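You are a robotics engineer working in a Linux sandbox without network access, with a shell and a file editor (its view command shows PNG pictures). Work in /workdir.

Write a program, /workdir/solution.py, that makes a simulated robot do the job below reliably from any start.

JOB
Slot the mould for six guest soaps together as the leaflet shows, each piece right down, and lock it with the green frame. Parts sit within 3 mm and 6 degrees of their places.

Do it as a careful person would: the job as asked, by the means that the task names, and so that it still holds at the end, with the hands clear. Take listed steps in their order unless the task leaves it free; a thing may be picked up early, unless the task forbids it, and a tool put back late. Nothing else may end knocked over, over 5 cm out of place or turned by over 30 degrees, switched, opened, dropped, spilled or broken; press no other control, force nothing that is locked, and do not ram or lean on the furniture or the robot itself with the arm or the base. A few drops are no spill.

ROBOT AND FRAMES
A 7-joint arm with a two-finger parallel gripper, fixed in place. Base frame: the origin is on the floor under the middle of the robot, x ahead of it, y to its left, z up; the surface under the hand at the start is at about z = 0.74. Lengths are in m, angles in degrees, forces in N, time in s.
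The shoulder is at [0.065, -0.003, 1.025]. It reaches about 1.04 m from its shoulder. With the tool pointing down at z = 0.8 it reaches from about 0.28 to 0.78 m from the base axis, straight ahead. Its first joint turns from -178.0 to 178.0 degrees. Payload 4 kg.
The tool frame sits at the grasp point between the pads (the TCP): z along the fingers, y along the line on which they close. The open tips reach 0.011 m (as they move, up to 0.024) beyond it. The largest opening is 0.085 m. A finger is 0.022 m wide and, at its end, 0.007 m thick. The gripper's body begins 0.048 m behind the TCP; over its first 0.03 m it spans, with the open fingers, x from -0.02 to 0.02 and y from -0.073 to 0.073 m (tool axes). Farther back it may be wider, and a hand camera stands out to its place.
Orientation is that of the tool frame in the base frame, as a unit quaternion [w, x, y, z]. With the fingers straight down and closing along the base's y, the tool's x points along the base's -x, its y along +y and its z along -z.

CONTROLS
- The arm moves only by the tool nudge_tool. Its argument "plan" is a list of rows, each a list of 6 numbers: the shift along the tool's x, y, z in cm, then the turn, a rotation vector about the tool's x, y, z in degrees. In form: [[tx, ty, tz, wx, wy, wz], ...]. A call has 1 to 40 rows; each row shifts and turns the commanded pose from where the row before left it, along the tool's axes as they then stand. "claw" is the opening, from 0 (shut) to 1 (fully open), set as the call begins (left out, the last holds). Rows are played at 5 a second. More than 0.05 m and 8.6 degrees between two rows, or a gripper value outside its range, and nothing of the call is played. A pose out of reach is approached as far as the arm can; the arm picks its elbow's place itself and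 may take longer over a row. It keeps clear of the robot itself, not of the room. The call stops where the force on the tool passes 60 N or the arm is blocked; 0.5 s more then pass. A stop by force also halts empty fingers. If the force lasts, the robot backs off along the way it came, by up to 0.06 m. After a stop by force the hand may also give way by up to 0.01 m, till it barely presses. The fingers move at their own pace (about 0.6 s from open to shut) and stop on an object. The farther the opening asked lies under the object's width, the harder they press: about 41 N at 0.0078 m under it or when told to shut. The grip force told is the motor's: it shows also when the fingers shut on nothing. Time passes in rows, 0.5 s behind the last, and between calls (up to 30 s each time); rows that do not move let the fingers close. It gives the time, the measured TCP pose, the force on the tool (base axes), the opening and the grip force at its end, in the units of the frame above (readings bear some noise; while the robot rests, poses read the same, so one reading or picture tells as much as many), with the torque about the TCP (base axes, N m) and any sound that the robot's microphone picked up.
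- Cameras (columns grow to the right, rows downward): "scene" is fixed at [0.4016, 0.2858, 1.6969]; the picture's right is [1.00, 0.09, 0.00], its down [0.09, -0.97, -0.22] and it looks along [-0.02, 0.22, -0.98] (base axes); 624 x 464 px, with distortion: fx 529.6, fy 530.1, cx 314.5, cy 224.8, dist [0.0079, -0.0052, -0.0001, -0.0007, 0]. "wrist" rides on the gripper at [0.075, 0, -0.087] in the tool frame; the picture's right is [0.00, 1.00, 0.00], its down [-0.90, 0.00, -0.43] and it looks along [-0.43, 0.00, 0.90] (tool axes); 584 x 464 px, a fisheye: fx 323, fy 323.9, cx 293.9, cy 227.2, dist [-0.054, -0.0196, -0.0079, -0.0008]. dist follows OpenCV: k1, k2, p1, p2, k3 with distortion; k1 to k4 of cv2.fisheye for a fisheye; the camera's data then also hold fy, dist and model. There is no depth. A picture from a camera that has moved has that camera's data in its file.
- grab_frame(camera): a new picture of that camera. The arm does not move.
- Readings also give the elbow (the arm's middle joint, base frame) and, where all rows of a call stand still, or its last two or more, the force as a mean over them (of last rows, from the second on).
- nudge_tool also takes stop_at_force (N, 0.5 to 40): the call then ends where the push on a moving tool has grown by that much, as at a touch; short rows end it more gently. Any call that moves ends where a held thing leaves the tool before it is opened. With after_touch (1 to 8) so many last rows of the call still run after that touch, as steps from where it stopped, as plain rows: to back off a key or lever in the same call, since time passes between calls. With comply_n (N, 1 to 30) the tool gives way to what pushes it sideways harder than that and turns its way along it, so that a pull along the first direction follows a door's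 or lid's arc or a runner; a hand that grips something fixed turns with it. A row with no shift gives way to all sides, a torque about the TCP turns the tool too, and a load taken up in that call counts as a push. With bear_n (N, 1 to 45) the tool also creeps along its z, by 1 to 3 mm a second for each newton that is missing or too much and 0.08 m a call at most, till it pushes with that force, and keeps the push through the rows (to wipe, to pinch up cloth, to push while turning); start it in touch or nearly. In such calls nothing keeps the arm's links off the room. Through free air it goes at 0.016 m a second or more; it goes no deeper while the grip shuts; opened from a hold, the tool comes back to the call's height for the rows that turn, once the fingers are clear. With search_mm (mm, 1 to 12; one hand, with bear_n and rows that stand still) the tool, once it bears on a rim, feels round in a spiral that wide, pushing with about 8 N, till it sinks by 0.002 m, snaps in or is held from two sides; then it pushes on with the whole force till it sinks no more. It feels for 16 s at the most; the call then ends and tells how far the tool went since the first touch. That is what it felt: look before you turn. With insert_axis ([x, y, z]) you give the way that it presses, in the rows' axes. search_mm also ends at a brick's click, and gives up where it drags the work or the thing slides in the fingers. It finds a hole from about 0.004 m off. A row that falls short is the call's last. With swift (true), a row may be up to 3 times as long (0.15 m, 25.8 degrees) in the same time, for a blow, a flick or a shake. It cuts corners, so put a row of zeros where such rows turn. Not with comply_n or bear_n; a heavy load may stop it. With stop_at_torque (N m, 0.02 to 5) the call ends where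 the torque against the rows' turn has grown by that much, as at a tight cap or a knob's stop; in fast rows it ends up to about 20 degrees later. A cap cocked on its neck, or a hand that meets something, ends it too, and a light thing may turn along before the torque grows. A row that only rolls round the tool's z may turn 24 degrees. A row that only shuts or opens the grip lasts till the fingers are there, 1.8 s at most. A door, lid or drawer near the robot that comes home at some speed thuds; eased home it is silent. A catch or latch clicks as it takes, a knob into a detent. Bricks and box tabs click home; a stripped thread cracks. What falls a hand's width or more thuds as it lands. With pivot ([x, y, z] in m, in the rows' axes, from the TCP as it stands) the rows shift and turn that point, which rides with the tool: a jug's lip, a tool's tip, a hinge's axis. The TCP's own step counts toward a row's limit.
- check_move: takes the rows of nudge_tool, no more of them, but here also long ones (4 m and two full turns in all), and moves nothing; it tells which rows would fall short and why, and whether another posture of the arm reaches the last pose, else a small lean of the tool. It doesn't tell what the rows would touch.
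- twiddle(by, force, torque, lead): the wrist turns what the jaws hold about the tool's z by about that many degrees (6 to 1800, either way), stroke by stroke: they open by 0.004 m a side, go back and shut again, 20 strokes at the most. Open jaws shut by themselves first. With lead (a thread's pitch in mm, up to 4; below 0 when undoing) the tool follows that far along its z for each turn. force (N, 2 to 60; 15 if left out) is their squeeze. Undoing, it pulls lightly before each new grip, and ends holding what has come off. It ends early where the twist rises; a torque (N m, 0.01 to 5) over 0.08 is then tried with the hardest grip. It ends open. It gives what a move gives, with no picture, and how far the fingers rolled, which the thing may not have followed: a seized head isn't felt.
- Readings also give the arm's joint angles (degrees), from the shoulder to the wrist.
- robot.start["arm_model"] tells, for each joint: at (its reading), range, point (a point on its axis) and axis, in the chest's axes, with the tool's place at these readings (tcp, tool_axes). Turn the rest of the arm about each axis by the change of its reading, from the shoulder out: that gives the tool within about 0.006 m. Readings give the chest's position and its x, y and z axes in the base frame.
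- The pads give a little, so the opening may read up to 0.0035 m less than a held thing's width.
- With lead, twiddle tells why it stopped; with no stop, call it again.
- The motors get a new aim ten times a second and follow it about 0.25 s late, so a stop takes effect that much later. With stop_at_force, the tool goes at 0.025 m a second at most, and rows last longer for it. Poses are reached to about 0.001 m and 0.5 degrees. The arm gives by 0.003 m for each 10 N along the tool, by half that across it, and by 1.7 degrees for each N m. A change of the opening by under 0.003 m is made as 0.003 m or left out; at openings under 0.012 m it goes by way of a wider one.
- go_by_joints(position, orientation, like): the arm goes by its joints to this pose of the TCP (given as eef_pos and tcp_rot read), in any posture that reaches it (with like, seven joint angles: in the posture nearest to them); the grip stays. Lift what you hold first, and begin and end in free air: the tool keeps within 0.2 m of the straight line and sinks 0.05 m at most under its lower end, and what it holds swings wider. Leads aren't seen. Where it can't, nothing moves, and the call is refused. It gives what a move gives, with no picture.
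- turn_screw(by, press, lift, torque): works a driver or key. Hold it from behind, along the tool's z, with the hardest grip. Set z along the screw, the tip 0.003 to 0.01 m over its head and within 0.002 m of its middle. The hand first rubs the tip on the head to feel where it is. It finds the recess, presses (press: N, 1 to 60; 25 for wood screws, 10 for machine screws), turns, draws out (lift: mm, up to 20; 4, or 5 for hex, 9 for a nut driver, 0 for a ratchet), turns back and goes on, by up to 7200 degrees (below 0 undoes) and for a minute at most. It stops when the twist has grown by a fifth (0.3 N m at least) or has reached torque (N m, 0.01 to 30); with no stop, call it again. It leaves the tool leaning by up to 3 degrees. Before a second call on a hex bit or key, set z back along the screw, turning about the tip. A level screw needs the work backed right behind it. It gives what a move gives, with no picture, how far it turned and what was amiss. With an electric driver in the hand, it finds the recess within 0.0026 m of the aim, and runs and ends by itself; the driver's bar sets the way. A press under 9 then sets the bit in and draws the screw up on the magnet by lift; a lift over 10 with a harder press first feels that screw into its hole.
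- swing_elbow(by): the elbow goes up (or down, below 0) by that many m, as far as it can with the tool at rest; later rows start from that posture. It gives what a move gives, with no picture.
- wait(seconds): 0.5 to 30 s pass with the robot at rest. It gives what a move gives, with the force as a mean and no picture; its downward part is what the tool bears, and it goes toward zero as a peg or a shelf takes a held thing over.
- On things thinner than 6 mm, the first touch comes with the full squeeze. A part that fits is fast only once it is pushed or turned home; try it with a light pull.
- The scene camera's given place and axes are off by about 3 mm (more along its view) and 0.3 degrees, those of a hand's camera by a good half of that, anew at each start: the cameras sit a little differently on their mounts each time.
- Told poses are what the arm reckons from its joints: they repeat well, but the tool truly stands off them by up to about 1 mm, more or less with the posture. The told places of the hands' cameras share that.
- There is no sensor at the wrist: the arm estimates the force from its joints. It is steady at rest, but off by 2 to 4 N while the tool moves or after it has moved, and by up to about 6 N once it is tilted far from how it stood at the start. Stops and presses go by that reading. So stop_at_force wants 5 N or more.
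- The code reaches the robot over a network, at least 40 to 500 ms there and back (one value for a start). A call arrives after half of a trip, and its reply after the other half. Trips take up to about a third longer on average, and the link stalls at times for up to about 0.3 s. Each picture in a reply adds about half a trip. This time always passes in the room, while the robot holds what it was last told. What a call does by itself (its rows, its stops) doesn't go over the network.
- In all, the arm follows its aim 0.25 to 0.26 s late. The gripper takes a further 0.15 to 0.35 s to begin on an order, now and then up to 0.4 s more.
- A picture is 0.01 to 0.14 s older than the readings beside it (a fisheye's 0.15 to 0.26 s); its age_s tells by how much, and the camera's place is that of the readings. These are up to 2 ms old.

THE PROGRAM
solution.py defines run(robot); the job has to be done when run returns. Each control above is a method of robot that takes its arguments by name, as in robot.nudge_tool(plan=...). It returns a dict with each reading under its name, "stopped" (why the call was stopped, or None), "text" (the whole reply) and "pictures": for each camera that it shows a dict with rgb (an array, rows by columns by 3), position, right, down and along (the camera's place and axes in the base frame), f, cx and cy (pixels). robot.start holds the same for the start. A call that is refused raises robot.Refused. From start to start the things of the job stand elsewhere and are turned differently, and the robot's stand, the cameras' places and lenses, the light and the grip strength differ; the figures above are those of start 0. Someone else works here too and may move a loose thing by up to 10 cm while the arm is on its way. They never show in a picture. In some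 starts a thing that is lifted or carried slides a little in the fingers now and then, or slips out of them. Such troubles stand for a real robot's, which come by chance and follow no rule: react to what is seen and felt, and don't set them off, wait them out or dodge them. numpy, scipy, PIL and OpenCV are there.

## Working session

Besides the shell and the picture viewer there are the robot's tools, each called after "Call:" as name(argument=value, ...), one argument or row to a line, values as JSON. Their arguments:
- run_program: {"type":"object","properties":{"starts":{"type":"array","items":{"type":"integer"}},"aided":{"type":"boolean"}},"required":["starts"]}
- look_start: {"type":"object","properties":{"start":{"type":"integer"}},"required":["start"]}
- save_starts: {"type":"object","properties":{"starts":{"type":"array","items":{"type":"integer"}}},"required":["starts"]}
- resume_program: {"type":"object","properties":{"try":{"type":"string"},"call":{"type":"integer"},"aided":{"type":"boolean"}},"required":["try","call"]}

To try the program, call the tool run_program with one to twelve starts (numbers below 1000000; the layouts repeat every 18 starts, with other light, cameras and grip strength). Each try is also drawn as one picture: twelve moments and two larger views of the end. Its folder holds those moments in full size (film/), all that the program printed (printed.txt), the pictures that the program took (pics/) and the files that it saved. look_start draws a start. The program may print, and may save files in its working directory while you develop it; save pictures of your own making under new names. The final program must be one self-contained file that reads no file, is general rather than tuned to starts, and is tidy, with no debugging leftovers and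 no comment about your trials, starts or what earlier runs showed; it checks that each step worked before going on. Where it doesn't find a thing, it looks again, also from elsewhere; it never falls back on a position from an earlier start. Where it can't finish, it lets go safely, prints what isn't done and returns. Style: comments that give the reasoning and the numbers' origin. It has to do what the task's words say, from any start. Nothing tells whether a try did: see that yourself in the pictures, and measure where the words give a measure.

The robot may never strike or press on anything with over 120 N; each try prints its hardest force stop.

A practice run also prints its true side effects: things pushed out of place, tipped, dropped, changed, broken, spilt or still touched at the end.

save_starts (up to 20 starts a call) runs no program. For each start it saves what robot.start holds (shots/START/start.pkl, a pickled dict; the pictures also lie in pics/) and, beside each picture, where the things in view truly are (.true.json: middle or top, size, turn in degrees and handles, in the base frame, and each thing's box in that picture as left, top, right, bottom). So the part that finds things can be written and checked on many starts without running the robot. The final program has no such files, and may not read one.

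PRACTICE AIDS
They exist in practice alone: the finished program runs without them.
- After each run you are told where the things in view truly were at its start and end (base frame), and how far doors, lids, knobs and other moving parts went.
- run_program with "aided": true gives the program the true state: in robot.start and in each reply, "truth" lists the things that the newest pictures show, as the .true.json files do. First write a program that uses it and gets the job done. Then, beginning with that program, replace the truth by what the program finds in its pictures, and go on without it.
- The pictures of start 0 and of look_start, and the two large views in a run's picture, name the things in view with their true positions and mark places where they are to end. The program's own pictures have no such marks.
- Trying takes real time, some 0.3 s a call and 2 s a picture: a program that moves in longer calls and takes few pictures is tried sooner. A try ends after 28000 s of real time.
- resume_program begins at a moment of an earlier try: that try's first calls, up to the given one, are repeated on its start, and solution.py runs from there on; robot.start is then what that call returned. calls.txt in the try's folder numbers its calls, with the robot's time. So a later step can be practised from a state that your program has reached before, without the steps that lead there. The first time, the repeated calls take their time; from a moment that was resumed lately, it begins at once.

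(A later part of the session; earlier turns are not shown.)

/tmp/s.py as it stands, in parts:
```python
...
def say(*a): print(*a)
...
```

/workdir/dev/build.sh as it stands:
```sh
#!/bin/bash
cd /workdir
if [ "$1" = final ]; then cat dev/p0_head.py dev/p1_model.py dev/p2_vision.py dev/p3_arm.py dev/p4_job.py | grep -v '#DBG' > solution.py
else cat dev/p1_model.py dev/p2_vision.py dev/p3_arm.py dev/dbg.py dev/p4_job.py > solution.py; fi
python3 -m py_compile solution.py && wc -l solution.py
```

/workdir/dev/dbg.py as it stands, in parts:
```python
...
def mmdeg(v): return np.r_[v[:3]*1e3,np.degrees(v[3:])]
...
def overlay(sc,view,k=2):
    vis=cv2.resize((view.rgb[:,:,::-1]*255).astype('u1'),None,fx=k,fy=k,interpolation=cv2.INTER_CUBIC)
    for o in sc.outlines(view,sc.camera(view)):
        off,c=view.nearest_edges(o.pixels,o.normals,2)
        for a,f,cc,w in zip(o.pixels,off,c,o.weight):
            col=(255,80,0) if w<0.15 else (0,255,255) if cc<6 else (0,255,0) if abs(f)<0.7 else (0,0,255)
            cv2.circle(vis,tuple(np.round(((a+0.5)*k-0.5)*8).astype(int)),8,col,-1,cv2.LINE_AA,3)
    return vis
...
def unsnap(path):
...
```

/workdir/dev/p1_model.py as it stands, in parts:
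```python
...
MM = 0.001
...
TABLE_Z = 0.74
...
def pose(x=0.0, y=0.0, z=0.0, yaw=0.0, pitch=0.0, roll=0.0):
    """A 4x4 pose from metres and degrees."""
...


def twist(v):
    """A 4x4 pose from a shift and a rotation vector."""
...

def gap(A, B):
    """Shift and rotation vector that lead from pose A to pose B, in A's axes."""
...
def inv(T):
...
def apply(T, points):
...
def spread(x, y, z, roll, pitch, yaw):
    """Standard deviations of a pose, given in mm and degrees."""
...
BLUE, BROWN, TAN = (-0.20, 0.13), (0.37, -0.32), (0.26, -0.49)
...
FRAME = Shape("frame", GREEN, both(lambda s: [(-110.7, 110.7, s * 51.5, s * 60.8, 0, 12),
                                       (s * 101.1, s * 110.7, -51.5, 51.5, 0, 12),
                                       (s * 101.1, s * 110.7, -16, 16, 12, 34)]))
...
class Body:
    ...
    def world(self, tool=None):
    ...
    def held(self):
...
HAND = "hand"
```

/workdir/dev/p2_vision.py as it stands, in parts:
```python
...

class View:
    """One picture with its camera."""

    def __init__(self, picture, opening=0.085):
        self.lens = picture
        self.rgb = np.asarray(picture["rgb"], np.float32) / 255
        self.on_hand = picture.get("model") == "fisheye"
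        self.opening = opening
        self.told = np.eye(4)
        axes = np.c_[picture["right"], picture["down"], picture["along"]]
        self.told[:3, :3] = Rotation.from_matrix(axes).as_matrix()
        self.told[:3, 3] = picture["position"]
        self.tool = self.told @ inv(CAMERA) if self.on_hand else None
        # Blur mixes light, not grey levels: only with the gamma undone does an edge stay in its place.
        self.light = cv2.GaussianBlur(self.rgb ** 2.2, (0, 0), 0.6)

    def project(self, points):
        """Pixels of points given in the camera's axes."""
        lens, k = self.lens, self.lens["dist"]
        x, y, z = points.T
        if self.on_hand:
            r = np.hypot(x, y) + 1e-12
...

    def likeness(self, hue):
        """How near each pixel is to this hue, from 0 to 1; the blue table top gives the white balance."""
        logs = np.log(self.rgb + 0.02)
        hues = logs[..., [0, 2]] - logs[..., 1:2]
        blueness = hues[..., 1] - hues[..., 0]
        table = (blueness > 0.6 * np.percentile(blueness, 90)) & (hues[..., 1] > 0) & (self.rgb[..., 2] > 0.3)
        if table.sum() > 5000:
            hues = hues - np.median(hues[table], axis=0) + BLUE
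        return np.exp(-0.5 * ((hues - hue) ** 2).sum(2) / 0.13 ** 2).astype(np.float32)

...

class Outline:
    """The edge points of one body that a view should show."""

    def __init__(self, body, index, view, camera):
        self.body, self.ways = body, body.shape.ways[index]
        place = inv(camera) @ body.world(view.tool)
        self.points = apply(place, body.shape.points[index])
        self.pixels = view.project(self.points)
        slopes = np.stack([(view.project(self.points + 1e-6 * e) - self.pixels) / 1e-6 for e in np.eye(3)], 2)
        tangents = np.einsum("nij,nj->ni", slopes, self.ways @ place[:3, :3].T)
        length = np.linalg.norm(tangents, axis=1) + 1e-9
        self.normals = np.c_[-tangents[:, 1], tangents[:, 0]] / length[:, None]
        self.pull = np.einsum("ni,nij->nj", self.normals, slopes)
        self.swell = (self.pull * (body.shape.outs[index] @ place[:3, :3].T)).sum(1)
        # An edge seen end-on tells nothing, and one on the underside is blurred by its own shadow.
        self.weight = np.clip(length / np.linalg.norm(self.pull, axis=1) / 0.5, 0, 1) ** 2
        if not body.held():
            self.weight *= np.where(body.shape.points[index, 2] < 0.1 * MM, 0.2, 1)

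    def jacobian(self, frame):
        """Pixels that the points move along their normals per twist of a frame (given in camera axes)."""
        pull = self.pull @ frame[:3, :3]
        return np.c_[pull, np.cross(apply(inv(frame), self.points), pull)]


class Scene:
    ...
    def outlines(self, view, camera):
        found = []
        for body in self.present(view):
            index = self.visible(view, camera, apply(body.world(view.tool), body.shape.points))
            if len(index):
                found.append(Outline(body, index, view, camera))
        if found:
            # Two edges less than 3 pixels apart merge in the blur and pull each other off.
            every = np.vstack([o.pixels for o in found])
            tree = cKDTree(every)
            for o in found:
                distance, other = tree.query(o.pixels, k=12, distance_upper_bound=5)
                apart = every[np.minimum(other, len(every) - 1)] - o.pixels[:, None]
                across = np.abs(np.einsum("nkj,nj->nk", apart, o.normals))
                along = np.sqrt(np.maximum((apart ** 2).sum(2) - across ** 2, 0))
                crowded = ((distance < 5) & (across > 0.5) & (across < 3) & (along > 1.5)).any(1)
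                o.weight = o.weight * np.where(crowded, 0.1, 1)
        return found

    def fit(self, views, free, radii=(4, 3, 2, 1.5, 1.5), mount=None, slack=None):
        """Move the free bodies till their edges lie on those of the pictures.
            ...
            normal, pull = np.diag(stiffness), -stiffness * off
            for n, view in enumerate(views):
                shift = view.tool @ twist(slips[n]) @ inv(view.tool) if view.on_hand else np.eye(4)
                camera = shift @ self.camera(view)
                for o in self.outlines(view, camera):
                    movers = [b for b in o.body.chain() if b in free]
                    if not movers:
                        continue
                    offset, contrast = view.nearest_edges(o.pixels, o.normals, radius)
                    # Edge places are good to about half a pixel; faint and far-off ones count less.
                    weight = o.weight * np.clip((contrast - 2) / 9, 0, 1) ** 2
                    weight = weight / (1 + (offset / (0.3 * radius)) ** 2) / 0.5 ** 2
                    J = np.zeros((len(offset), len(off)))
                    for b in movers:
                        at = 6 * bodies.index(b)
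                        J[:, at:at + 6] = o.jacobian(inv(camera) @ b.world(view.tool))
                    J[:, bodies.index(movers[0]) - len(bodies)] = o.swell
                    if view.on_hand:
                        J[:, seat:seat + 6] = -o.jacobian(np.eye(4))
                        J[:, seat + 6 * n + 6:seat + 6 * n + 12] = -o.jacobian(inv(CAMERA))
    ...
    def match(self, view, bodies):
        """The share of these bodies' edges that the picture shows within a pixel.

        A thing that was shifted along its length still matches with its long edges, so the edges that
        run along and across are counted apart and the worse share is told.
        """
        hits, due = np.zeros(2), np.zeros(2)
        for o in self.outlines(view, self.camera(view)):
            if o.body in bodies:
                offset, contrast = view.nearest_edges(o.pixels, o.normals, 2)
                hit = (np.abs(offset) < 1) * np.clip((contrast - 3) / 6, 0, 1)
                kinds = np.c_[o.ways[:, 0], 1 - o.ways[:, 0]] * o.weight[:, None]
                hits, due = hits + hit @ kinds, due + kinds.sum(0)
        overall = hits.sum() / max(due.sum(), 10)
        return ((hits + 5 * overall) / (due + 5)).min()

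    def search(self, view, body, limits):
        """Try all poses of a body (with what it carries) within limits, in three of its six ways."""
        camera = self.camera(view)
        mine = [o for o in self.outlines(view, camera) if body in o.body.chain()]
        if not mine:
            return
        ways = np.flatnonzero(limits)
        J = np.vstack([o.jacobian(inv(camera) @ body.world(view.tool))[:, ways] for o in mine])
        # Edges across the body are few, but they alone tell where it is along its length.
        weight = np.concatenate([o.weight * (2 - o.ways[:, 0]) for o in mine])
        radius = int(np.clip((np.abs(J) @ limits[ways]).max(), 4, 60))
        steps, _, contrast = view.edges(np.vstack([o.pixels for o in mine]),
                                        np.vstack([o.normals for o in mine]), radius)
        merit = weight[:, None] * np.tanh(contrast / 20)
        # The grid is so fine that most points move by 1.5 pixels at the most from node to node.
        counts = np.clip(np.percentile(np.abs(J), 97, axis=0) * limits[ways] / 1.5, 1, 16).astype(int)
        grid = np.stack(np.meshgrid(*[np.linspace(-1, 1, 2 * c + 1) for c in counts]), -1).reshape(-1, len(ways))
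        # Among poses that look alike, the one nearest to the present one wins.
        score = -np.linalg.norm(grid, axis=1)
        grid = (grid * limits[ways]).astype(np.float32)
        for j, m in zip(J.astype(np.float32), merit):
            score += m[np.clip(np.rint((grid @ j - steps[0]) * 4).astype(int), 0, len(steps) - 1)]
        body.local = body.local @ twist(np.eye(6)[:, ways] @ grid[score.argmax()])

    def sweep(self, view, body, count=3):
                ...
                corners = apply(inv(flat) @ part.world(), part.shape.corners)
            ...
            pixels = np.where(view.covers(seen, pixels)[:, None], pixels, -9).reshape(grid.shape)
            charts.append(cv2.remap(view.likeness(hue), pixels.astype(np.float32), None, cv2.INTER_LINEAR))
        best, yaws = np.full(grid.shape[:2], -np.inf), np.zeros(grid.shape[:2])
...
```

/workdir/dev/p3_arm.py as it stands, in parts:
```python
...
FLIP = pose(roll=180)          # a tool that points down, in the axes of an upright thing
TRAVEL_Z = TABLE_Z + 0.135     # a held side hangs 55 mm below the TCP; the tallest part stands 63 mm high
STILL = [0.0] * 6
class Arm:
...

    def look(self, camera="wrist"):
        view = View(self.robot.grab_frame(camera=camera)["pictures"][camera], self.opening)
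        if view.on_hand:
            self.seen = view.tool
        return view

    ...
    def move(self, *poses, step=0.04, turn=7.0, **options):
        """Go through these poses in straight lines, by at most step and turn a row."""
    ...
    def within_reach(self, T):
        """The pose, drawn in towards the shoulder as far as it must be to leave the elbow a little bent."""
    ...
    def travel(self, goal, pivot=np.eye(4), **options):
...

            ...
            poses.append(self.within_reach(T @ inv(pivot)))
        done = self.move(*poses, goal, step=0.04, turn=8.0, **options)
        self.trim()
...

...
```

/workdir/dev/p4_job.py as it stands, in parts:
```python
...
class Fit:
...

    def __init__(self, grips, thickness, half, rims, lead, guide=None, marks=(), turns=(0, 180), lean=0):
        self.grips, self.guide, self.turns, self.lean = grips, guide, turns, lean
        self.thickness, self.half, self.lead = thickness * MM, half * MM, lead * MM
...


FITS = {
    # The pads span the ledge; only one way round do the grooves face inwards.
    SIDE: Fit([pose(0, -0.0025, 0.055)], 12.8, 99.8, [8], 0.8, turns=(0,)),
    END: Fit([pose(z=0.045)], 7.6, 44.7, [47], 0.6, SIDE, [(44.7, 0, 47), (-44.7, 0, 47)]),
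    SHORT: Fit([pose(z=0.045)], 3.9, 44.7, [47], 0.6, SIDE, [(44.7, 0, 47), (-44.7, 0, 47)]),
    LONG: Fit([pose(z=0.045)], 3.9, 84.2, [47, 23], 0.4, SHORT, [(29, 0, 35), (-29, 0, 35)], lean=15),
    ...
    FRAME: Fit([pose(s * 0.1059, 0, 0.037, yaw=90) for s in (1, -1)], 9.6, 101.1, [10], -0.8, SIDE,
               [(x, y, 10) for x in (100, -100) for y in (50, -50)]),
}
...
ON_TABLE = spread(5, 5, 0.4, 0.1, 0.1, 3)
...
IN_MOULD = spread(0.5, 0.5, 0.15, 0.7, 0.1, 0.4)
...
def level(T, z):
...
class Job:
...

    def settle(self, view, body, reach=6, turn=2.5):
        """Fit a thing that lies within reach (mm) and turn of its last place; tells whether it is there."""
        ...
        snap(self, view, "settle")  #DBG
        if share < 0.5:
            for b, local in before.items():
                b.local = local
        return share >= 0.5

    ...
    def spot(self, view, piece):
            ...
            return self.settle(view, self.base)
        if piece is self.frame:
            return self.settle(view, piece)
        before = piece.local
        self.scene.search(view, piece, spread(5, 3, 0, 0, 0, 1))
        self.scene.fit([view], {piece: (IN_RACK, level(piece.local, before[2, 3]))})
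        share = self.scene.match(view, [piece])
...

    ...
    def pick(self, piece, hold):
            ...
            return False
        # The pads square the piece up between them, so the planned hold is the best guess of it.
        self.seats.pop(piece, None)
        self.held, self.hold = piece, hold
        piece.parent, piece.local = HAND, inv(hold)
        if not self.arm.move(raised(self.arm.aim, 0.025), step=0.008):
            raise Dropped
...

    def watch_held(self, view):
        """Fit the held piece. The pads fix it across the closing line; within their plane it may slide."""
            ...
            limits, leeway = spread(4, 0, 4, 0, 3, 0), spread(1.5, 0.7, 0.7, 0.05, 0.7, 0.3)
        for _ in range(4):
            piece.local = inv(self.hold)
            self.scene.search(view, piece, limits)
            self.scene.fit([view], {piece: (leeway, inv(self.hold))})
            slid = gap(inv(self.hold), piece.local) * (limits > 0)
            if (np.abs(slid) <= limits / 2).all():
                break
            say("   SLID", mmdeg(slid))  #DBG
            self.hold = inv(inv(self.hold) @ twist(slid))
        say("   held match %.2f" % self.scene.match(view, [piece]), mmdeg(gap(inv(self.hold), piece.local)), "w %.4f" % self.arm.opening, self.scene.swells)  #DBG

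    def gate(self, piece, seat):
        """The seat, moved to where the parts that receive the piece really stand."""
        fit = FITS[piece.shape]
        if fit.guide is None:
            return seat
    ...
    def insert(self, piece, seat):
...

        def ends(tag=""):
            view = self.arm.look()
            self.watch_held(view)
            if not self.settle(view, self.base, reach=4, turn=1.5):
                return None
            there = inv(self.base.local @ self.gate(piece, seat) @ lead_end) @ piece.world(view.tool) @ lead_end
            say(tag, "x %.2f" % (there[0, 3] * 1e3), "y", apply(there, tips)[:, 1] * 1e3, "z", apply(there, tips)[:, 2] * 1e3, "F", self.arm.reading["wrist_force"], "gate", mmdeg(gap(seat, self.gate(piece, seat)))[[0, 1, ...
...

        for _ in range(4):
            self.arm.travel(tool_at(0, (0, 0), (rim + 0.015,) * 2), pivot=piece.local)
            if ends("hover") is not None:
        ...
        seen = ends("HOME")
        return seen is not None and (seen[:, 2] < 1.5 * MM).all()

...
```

View /workdir/pics/a.png

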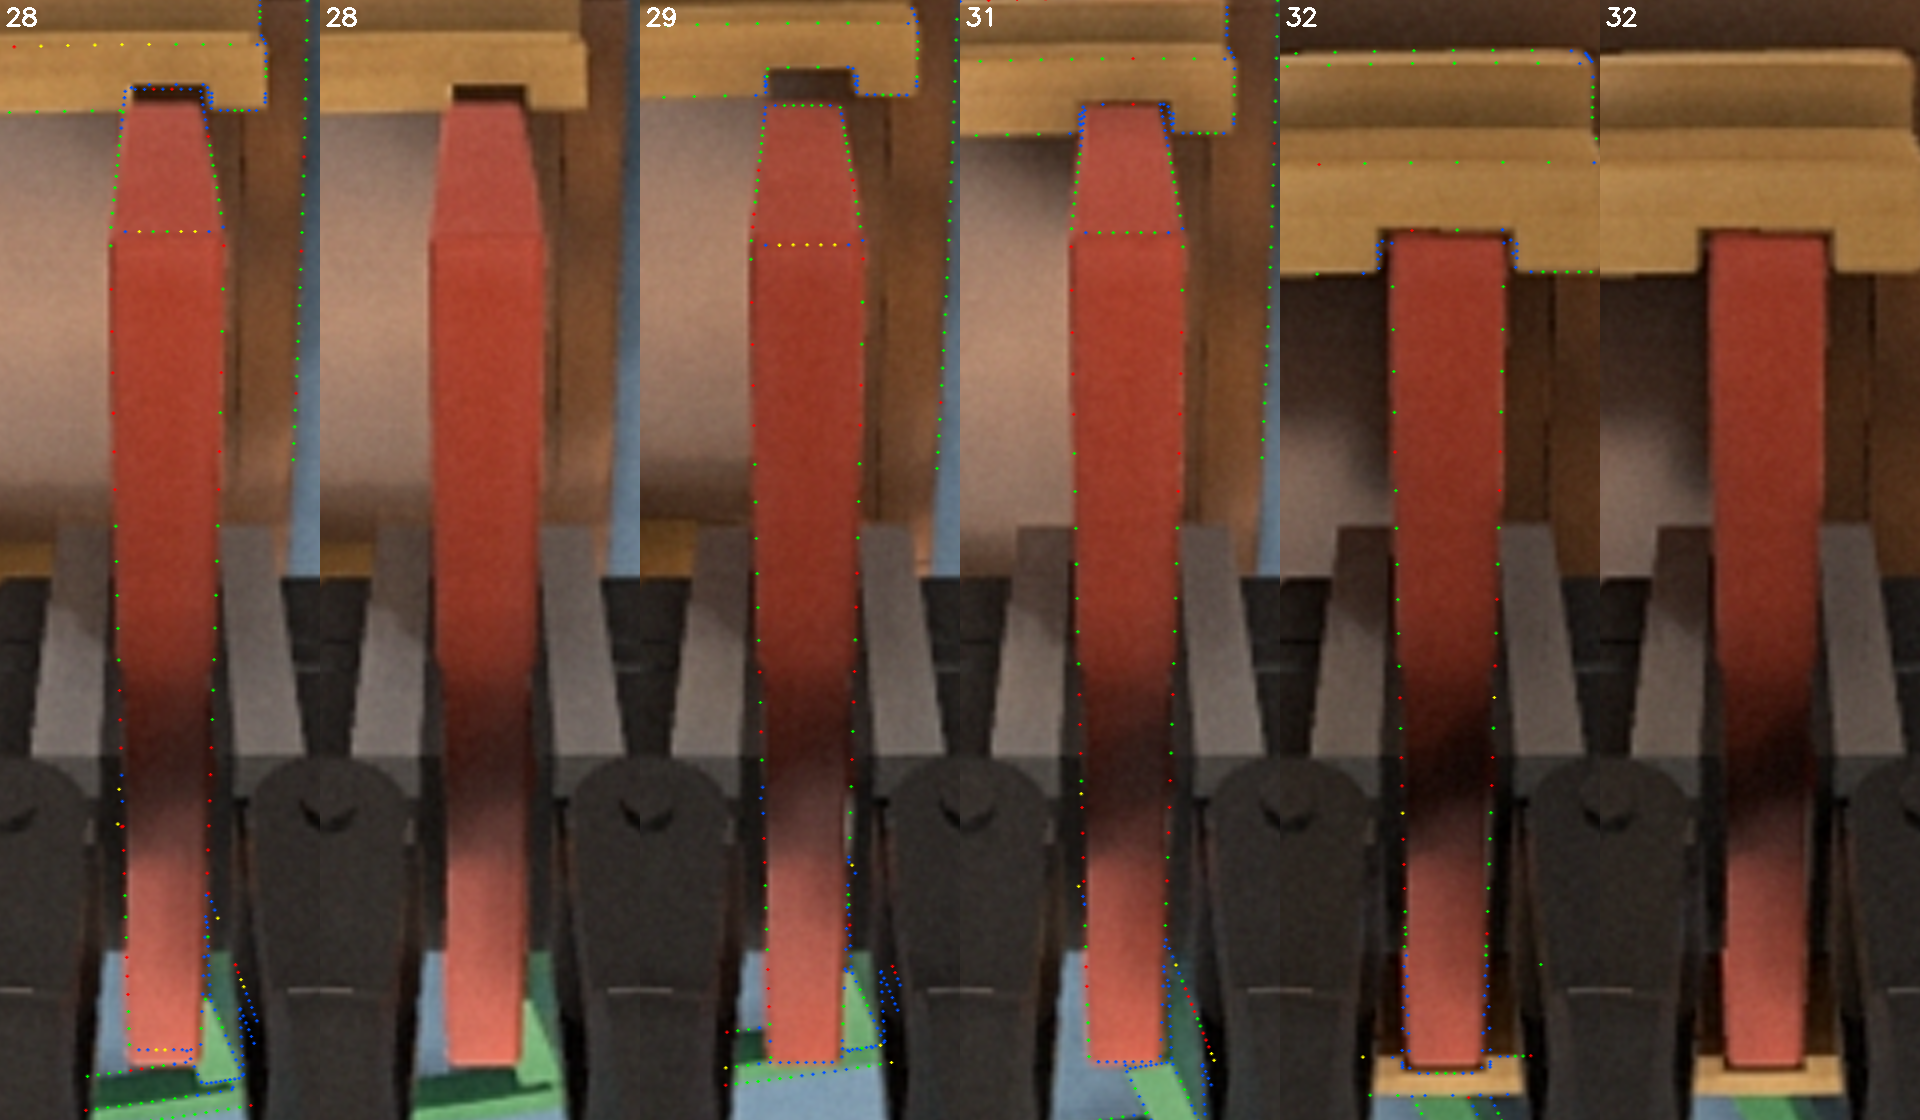

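```bash
cd /workdir; python3 - <<'EOF'
s=open('dev/p2_vision.py').read()
a=s.index("    def likeness(self, hue):"); b=s.index("class Outline:")
s=s[:a]+'''    def likeness(self, rgb, hue, width):
        """How near these colours are to a hue, from 0 to 1."""
        return np.exp(-0.5 * ((hues(rgb) - self.cast - hue) ** 2).sum(-1) / width ** 2)

    def edges(self, outline, radius):
        """Offsets along the outline's normals, in quarter pixels, and at each the slope of the light and
        the contrast in grey levels. An edge with another hue on its inner side counts for less."""
        steps = np.arange(-radius - 2, radius + 2.01, 0.25)
        across = outline.pixels[:, None] + steps[:, None] * outline.normals[:, None]
        along = np.c_[-outline.normals[:, 1], outline.normals[:, 0]][:, None]
        light = np.maximum(np.mean([cv2.remap(self.light, (across + side * along).astype(np.float32), None,
                                              cv2.INTER_CUBIC, borderMode=cv2.BORDER_REPLICATE)
                                    for side in (-1, 0, 1)], axis=0), 0)
        grey = light ** (1 / 2.2)
        slope = np.linalg.norm(light[:, 9:-3] - light[:, 3:-9], axis=2)
        contrast = 255 * np.linalg.norm(grey[:, 9:-3] - grey[:, 3:-9], axis=2) / 1.5
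        own = self.likeness(grey[:, :-12], outline.body.shape.hue, 0.2)
        return steps[6:-6], slope, contrast, 0.15 + 0.85 * own

    def nearest_edges(self, outline, radius):
        """For each point: the offset in pixels to the most likely edge, and how sure that edge is (0 to 1)."""
        steps, slope, contrast, own = self.edges(outline, radius)
        peak = np.zeros(slope.shape, bool)
        peak[:, 2:-2] = (slope[:, 2:-2] >= slope[:, 1:-3]) & (slope[:, 2:-2] > slope[:, 3:-1])
        merit = peak * contrast * own * np.exp(-0.5 * (steps / radius) ** 2)
        row, best = np.arange(len(merit)), np.clip(merit.argmax(1), 2, len(steps) - 3)
        a, b, c = slope[row, best - 2], slope[row, best], slope[row, best + 2]
        offset = steps[best] + 0.5 * np.clip(0.5 * (a - c) / np.minimum(a - 2 * b + c, -1e-9), -1, 1)
        # Grain alone gives a contrast of about 2 grey levels.
        sure = np.clip((contrast[row, best] - 2) / 8, 0, 1) * np.minimum(2 * own[row, best], 1)
        return offset, sure * (merit.max(1) > 0)


'''+s[b:]
s=s.replace('''class View:
''','''def hues(rgb):
    logs = np.log(rgb + 0.02)
    return logs[..., [0, 2]] - logs[..., 1:2]


class View:
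''')
s=s.replace('''(0, 0), 0.6)
''','''(0, 0), 0.6)
        # The table top, by far the largest blue thing, tells the camera's colour cast.
        every = hues(self.rgb[::3, ::3][self.rgb[::3, ::3, 2] > 0.3])
        blueness = every[:, 1] - every[:, 0]
        table = every[(blueness > 0.6 * np.percentile(blueness, 90)) & (every[:, 1] > 0)]
        self.cast = np.median(table, axis=0) - BLUE if len(table) > 500 else np.zeros(2)
''')
s=s.replace('''        self.swell = (self.pull * (body.shape.outs[index] @ place[:3, :3].T)).sum(1)
''','''        # Normals point away from the body; swell is how many pixels an edge moves as the body grows.
        swell = (self.pull * (body.shape.outs[index] @ place[:3, :3].T)).sum(1)
        sign = np.where(swell < 0, -1, 1)[:, None]
        self.normals, self.pull, self.swell = self.normals * sign, self.pull * sign, np.abs(swell)
''')
s=s.replace('''                    offset, contrast = view.nearest_edges(o.pixels, o.normals, radius)
''','''                    offset, sure = view.nearest_edges(o, radius)
''').replace('''                    weight = o.weight * np.clip((contrast - 2) / 9, 0, 1) ** 2
                    weight = weight / (1''','''                    weight = o.weight * sure ** 2 / (1''')
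s=s.replace('''                offset, contrast = view.nearest_edges(o.pixels, o.normals, 2)
                hit = (np.abs(offset) < 1) * np.clip((contrast - 3) / 6, 0, 1)
''','''                offset, sure = view.nearest_edges(o, 2)
                hit = (np.abs(offset) < 1) * sure
''')
s=s.replace('''        steps, _, contrast = view.edges(np.vstack([o.pixels for o in mine]),
                                        np.vstack([o.normals for o in mine]), radius)
        merit = weight[:, None] * np.tanh(contrast / 20)
''','''        found = [view.edges(o, radius) for o in mine]
        steps = found[0][0]
        merit = weight[:, None] * np.vstack([np.tanh(contrast / 15) * own for _, _, contrast, own in found])
''')
s=s.replace("cv2.remap(view.likeness(hue), pixels.astype(np.float32), None, cv2.INTER_LINEAR))","cv2.remap(view.likeness(view.rgb, hue, 0.13).astype(np.float32),\n                                    pixels.astype(np.float32), None, cv2.INTER_LINEAR))")
# held plates: only cross edges tell the in-plane pose
s=s.replace('''        if not body.held():
            self.weight *= np.where(body.shape.points[index, 2] < 0.1 * MM, 0.2, 1)
''','''        if not body.held():
            self.weight *= np.where(body.shape.points[index, 2] < 0.1 * MM, 0.2, 1)
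        # The camera lies in the plane of a held plate, so only edges across the plate tell how it has slid.
        self.blind = np.zeros((len(index), 6), bool)
        if body.held() and body.shape is not FRAME:
            self.blind[:, [0, 2, 4]] = self.ways[:, 1:2] == 0
''')
s=s.replace("        return np.c_[pull, np.cross(apply(inv(frame), self.points), pull)]","        return np.c_[pull, np.cross(apply(inv(frame), self.points), pull)] * ~self.blind")
s=s.replace("o.weight = o.weight * np.where(crowded, 0.1, 1)","o.weight = o.weight * np.where(crowded, 0.5 if o.body.held() else 0.1, 1)")
open('dev/p2_vision.py','w').write(s)
s=open('dev/dbg.py').read()
s=s.replace("off,c=view.nearest_edges(o.pixels,o.normals,2)","off,c=view.nearest_edges(o,2)").replace("cc<6","cc<.5")
open('dev/dbg.py','w').write(s)
EOF
cat > dev/t4.py <<'EOF'
for f in ('p1_model','p2_vision','p3_arm','dbg','p4_job'): exec(open(f'/workdir/dev/{f}.py').read())
for r in ('011','012'):
  for f in sorted(glob.glob(f'runs/{r}_*/snap*.pkl')):
    sc,v=unsnap(f); p=[b for b in sc.bodies if b.parent is HAND]
    if not p: continue
    p=p[0]
    hold=min((g@pose(yaw=t)@FLIP for g in FITS[p.shape].grips for t in (0,180)),key=lambda h:np.abs(gap(inv(h),p.local)).sum())
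    p.local=inv(hold); sc.search(v,p,spread(4,0,4,0,3,0)); s0=mmdeg(gap(inv(hold),p.local))[[0,2,4]]; sc.fit([v],{p:(spread(2,.7,2,.05,2,.3),inv(hold))},radii=(2.5,2,1.5,1.5)); sw=sc.swells
    b=sc.bodies[0]; fr={b:(ON_TABLE,level(b.local,.74))}; fr.update({c:(IN_MOULD,level(c.local,.748)@pose(z=-.74)) for c in sc.bodies if c.parent is b})
    sc.fit([v],fr)
    print(f[-7:-4],p.shape.name,s0,mmdeg(gap(inv(hold),p.local)),sw,'%.2f'%sc.match(v,[p]),'base',b.local[:3,3]*1e3,'%.2f'%sc.match(v,list(fr)))
EOF
python3 dev/t4.py
```

```text
009 side [ 3.    0.   -0.75] [ 2.41 -0.18 -0.01 -0.02 -0.23  0.05] [0.04] 0.88 base [438.72 470.84 741.31] 0.91
010 side [ 3.    0.   -0.75] [ 2.38 -0.19  0.01 -0.02 -0.17  0.06] [0.04] 0.90 base [439.13 470.36 740.83] 0.97
011 side [ 3.    0.   -0.75] [ 2.42 -0.18 -0.05 -0.02 -0.22 -0.01] [0.05] 0.90 base [438.94 470.66 741.02] 0.96
012 side [ 3.    0.   -0.75] [ 2.39 -0.17  0.   -0.02 -0.19  0.01] [0.05] 0.88 base [439.85 471.35 740.96] 0.98
013 side [ 3.    0.   -0.75] [ 2.38 -0.16  0.01 -0.02 -0.2   0.06] [0.05] 0.89 base [440.61 471.91 740.65] 0.97
014 side [ 3.    0.   -0.75] [ 2.34 -0.15  0.02 -0.02 -0.14  0.17] [0.04] 0.81 base [441.23 472.76 740.89] 0.96
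018 side [ 2.5   0.   -0.75] [ 2.02 -0.22 -0.3  -0.03 -0.19  0.09] [-0.] 0.83 base [440.99 472.5  740.39] 0.85
019 side [ 2. -1.  0.] [ 2.16 -0.18 -0.42 -0.03 -0.24  0.1 ] [-0.01] 0.86 base [440.74 472.26 740.29] 0.82
020 side [2. 0. 0.] [ 1.96 -0.19 -0.29 -0.03 -0.13  0.13] [0.] 0.81 base [440.81 472.35 739.76] 0.84
021 side [2. 0. 0.] [ 2.13 -0.14 -0.39 -0.03 -0.23  0.18] [0.01] 0.87 base [440.83 472.43 740.32] 0.83
022 side [2. 0. 0.] [ 2.02 -0.14 -0.31 -0.04 -0.15  0.16] [0.] 0.73 base [441.09 472.62 740.3 ] 0.85
023 side [2. 0. 0.] [ 1.99 -0.13 -0.33 -0.03 -0.11  0.11] [0.02] 0.76 base [440.74 472.6  740.35] 0.88
027 end [ 1.33 -1.    0.  ] [ 0.79 -0.24  0.01 -0.    0.43  0.05] [0.03] 0.71 base [440.78 472.34 740.63] 0.80
028 end [0.44 0.   0.86] [ 1.07 -0.2  -0.11 -0.    0.25  0.08] [0.04] 0.69 base [440.42 472.54 740.6 ] 0.82
029 end [-3.56  2.   -3.  ] [-2.41 -0.18  1.75  0.   -4.4  -0.11] [0.01] 0.57 base [440.53 472.73 740.61] 0.81
030 end [0.44 0.   0.86] [ 0.58 -0.2   0.19 -0.    0.63  0.04] [0.04] 0.78 base [440.51 472.49 740.48] 0.81
031 end [0.44 0.   0.86] [ 0.61 -0.21  0.28 -0.    0.56  0.04] [0.03] 0.73 base [440.51 472.68 740.61] 0.73
032 end [0. 1. 0.] [ 0.4  -0.18  0.47  0.    0.    0.06] [0.01] 0.82 base [440.82 472.71 740.75] 0.49
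011 side [ 1.    0.   -0.75] [ 0.99 -0.06 -0.01 -0.03 -0.65  0.07] [0.03] 0.86 base [438.84 470.23 740.35] 0.99
012 side [ 1.    0.   -0.75] [ 0.99 -0.04  0.07 -0.03 -0.66  0.09] [0.04] 0.90 base [439.06 470.7  740.64] 0.96
013 side [ 1.    0.   -0.75] [ 0.98 -0.02  0.05 -0.03 -0.64  0.11] [0.04] 0.87 base [438.68 470.54 740.73] 0.98
014 side [ 1.    0.   -0.75] [ 0.94  0.01  0.   -0.03 -0.58  0.14] [0.06] 0.86 base [438.92 470.58 740.45] 0.93
015 side [ 1.    0.   -0.75] [ 0.93  0.02 -0.06 -0.03 -0.57  0.15] [0.06] 0.87 base [438.81 470.36 740.37] 0.95
019 side [ 1.5   0.   -0.75] [ 1.01 -0.04 -0.47 -0.03 -0.24  0.07] [0.02] 0.84 base [438.75 470.3  739.98] 0.80
020 side [ 1.5   0.   -0.75] [ 1.1  -0.02 -0.54 -0.03 -0.28  0.07] [0.01] 0.85 base [438.89 470.37 740.03] 0.80
021 side [0.5 0.  0. ] [ 0.94  0.01 -0.44 -0.03 -0.19  0.1 ] [0.01] 0.86 base [438.68 469.85 738.59] 0.84
022 side [1. 0. 0.] [ 0.94  0.03 -0.47 -0.03 -0.11  0.06] [0.02] 0.82 base [438.42 469.95 740.04] 0.83
023 side [0.5 0.  0. ] [ 0.91  0.01 -0.44 -0.03 -0.13  0.02] [0.01] 0.84 base [437.01 470.52 739.82] 0.83
024 side [ 1.5   0.   -0.75] [ 0.92  0.01 -0.42 -0.04 -0.14 -0.04] [0.01] 0.81 base [436.66 470.78 740.06] 0.86
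028 end [ 0.    0.   -0.43] [-0.08 -0.04  0.36 -0.   -0.43  0.11] [0.04] 0.73 base [436.16 470.14 740.18] 0.81
029 end [ 0.    0.   -0.43] [-0.19 -0.02  0.5   0.    0.03  0.14] [0.04] 0.67 base [436.25 470.38 740.12] 0.90
030 end [ 0.    0.   -0.43] [-0.17 -0.06  0.47  0.   -0.23  0.08] [0.04] 0.75 base [436.55 470.69 740.18] 0.87
031 end [-0.44  0.    0.  ] [ 0.48 -0.11 -0.11 -0.   -0.81 -0.02] [0.04] 0.70 base [436.2  470.59 740.21] 0.82
032 end [0. 0. 0.] [ 0.15 -0.04  0.23  0.   -0.07  0.01] [0.03] 0.70 base [436.01 470.41 740.09] 0.88
```

```bash
cd /workdir; python3 - <<'EOF'
s=open('dev/p2_vision.py').read()
s=s.replace("kinds = np.c_[o.ways[:, 0], 1 - o.ways[:, 0]] * o.weight[:, None]","kinds = o.ways[:, :2] * o.weight[:, None]")
s=s.replace("return ((hits + 5 * overall) / (due + 5)).min()","return ((hits + 2 * overall) / (due + 2)).min()")
open('dev/p2_vision.py','w').write(s)
s=open('dev/p3_arm.py').read()
s=s.replace('''    def look(self, camera="wrist"):
''','''    def look(self, camera="wrist"):
        # A picture is up to 0.26 s old and the arm creeps on for a moment, so let it come to rest first.
        self.robot.wait(seconds=0.5)
''')
open('dev/p3_arm.py','w').write(s)
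s=open('dev/p4_job.py').read()
a=s.index("        for _ in range(4):\n            piece.local = inv(self.hold)"); b=s.index('        say("   held match')
s=s[:a]+'''        piece.local = inv(self.hold)
        self.scene.fit([view], {piece: leeway}, radii=(3, 2, 1.5, 1.5))
        share, kept = self.scene.match(view, [piece]), piece.local
        if share < 0.6:
            for scale in (2, 1):
                self.scene.search(view, piece, scale * limits)
            self.scene.fit([view], {piece: leeway}, radii=(3, 2, 1.5, 1.5))
            say("   SLID? %.2f %.2f" % (share, self.scene.match(view, [piece])), mmdeg(gap(kept, piece.local)))  #DBG
            if self.scene.match(view, [piece]) < share + 0.15:
                piece.local = kept
        slid = gap(inv(self.hold), piece.local) * (limits > 0)
        if (np.abs(slid) > limits / 3).any():
            self.hold = inv(inv(self.hold) @ twist(slid))
'''+s[b:]
s=s.replace('''        self.held, self.hold = piece, hold
        piece.parent, piece.local = HAND, inv(hold)
''','''        self.held, self.hold = piece, inv(inv(hold) @ twist(gap(inv(hold), inv(self.arm.tool) @ piece.world())
                                                            * FITS[piece.shape].slides.astype(bool)))
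        piece.parent, piece.local = HAND, inv(self.hold)
''').replace("        # The pads square the piece up between them, so the planned hold is the best guess of it.\n","        # The pads square the piece up between them; within their plane it stays as it stood.\n")
s=s.replace('''        if piece is self.frame:
            limits, leeway = spread(0, 4, 4, 3, 0, 0), spread(0.7, 2, 4, 2, 2, 0.5)
        else:
            limits, leeway = spread(4, 0, 4, 0, 3, 0), spread(1.5, 0.7, 0.7, 0.05, 0.7, 0.3)
''','''        limits, leeway = FITS[piece.shape].slides, FITS[piece.shape].leeway
''')
s=s.replace('''turns=(0, 180), lean=0):
''','''turns=(0, 180), lean=0,
                 slides=spread(4, 0, 4, 0, 3, 0), leeway=spread(1, 0.7, 0.5, 0.05, 0.5, 0.3)):
        self.slides, self.leeway = slides, leeway
''')
s=s.replace("for y in (50, -50)]),","for y in (50, -50)],\n               slides=spread(0, 4, 4, 3, 0, 0), leeway=spread(0.7, 2, 4, 2, 2, 0.5)),")
s=s.replace("(seen[:, 2] < 1.5 * MM).all()","(seen[:, 2] < 3 * MM).all()")
open('dev/p4_job.py','w').write(s)
EOF
dev/build.sh
```

```text
1112 solution.py
```

Call:
run_program(
  starts=[13],
)

```text
start 13: the program ran to its end; ended at 195 s after 123 calls; force stops 0; side effects: soap end1 is still touched; picture: runs/013_start13/film.png
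truly, at the start (base frame, m): mould base middle [0.441, 0.47, 0.748], turned -41.0 degrees; mould side middle [0.183, 0.581, 0.773], turned -135.0 degrees; mould side middle [0.214, 0.55, 0.773], turned -135.0 degrees; mould end middle [0.45, 0.228, 0.769], turned -45.0 degrees; mould end middle [0.536, 0.314, 0.769], turned -45.0 degrees; short divider middle [0.482, 0.195, 0.769], turned -45.0 degrees; short divider middle [0.568, 0.282, 0.769], turned -45.0 degrees; long divider middle [0.247, 0.517, 0.77], turned 45.0 degrees; clamping frame middle [0.311, 0.332, 0.757], turned 154.0 degrees
truly, at the end (base frame, m): mould base middle [0.44, 0.47, 0.748], turned -41.0 degrees; mould side middle [0.407, 0.434, 0.775], turned -41.0 degrees; mould side middle [0.474, 0.51, 0.775], turned 139.0 degrees; mould end middle [0.45, 0.228, 0.769], turned -45.0 degrees; mould end middle [0.507, 0.413, 0.78], turned -42.0 degrees; short divider middle [0.482, 0.195, 0.769], turned -45.0 degrees; short divider middle [0.568, 0.282, 0.769], turned -45.0 degrees; long divider middle [0.247, 0.517, 0.77], turned 45.0 degrees; clamping frame middle [0.311, 0.332, 0.757], turned 154.0 degrees; leaflet middle [0.588, 0.673, 0.873], turned -40.0 degrees
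 1.0] spare 0.156 j3 -3.4
   spot end match 0.88 [ 0.14  0.18  0.12 -0.27 -0.06 -0.13] 
      [snap 24]
      landed [-0.33  0.35 -0.31 -0.25  0.02 -0.13] F [-1.4, 1.8, 1.0] spare 0.157 j3 -3.4
      landed [ 0.38  0.21 -0.01  0.15 -0.06 -0.13] F [0.3, 1.4, 0.0] spare 0.162 j3 -3.6
   width 0.0080 39.0 [1.0, 0.7, -0.5]
      landed [-0.05  0.35 -0.51  0.15 -0.06 -0.13] F [-1.0, 2.4, -0.4] spare 0.158 j3 -3.8
      landed [ 0.08  0.1  -0.04  0.06  0.02  0.27] F [-0.8, 1.3, -1.0] spare 0.111 j3 -4.6
   SLID? 0.18 0.71 [-0.36 -0.03 -6.58  0.   -0.39 -0.07]
   held match 0.71 [-0.   -0.06  0.    0.01 -0.    0.17] w 0.0080 [0.03]
   settle base match 0.87 moved [ 0.08 -0.18  0.43  0.05  0.17 -0.09]
      [snap 25]
hover x 0.62 y [0.59 0.53] z [54.58 55.13] F [-0.8, 1.3, -1.0] gate [ 0.08 -0.02 -0.7 ]
      landed [-0.01  0.5   0.1  -0.16  0.17  0.06] F [-0.7, 1.3, 1.7] spare 0.093 j3 -4.1
   held match 0.68 [-0.11 -0.05  0.21  0.    0.26  0.13] w 0.0080 [0.03]
   settle base match 0.84 moved [ 0.09  0.01 -0.08 -0.02 -0.01  0.04]
      [snap 26]
above x 0.22 y [0.09 0.2 ] z [49.85 54.68] F [-0.7, 1.3, 1.7] gate [-0.02 -0.05 -0.73]
      landed [-0.29 -0.31 -0.7   0.32 -0.13  0.09] F [-1.5, -0.3, -0.4] spare 0.091 j3 -4.3
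      landed [ 0.26  0.51 -1.44  0.17 -0.07  0.2 ] F [0.9, -0.7, 1.8] spare 0.093 j3 -4.2
   held match 0.66 [ 0.19 -0.02 -0.01  0.    0.04  0.13] w 0.0080 [0.04]
   settle base match 0.83 moved [ 0.01  0.26 -0.06 -0.03  0.02 -0.03]
      [snap 27]
PECK end [43.5 49. ] try 0 x -0.11 y [0.79 0.79] z [44.28 50.18] F [0.9, -0.7, 1.8] gate [-0.17  0.06 -0.84]
      landed [-0.29 -0.02 -0.81  0.35  0.14 -0.04] F [-1.7, -0.3, 0.5] spare 0.093 j3 -4.3
      landed [-0.21  0.11 -0.38  0.14 -0.1  -0.14] F [1.7, -0.2, 0.8] spare 0.115 j3 -4.6
   held match 0.62 [ 0.39 -0.02 -0.13 -0.    0.3   0.16] w 0.0080 [0.04]
   settle base match 0.86 moved [-0.13 -0.23  0.22  0.02  0.08 -0.01]
      [snap 28]
PECK end [43.5 43.5] try 0 x -0.08 y [0.22 0.37] z [43.11 42.84] F [1.7, -0.2, 0.8] gate [-0.65 -0.23 -0.51]
      landed [-0.3   0.68 -0.41  0.23  0.19  0.15] F [1.0, -0.8, 0.7] spare 0.113 j3 -4.6
      landed [-0.43  0.2  -0.51  0.17  0.04  0.04] F [1.7, -2.0, 0.3] spare 0.120 j3 -4.4
      landed [-0.44  0.48 -1.21  0.11 -0.11  0.04] F [-0.9, -1.8, 2.2] spare 0.121 j3 -4.4
   held match 0.84 [ 0.19 -0.03 -0.13  0.    0.23  0.24] w 0.0080 [0.]
   settle base match 0.48 moved [ 0.    0.44  0.16 -0.03 -0.14  0.01]
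      [snap 29]
Not done: a end did not go in
```

```bash
cd /workdir; python3 - <<'EOF'
s=open('dev/p3_arm.py').read()
s=s.replace("TRAVEL_Z = TABLE_Z + 0.135     # a held side hangs 55 mm below the TCP; the tallest part stands 63 mm high","TRAVEL_Z = TABLE_Z + 0.145     # the mould's 63 mm, the 55 mm of a held side, and the 25 mm that it may slide")
s=s.replace("done = self.move(*poses, goal, step","done = self.move(*poses, self.within_reach(goal), step")
open('dev/p3_arm.py','w').write(s)
s=open('dev/p4_job.py').read()
s=s.replace('''        def ends(tag=""):
            view = self.arm.look()
            self.watch_held(view)
            if not self.settle(view, self.base, reach=4, turn=1.5):
                return None
''','''        def ends(tag=""):
            view = self.arm.look()
            self.watch_held(view)
            if not self.settle(view, self.base, reach=4, turn=1.5, least=0.55 if tag == "hover" else 0.2):
                return None
''')
s=s.replace("reach=6, turn=2.5):","reach=6, turn=2.5, least=0.5):").replace("if share < 0.5:\n            for b, local","if share < least:\n            for b, local").replace("return share >= 0.5","return share >= least")
s=s.replace("(rim + 0.015,) * 2), pivot","(rim + 0.025,) * 2), pivot")
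open('dev/p4_job.py','w').write(s)
EOF
dev/build.sh
```

```text
1112 solution.py
```

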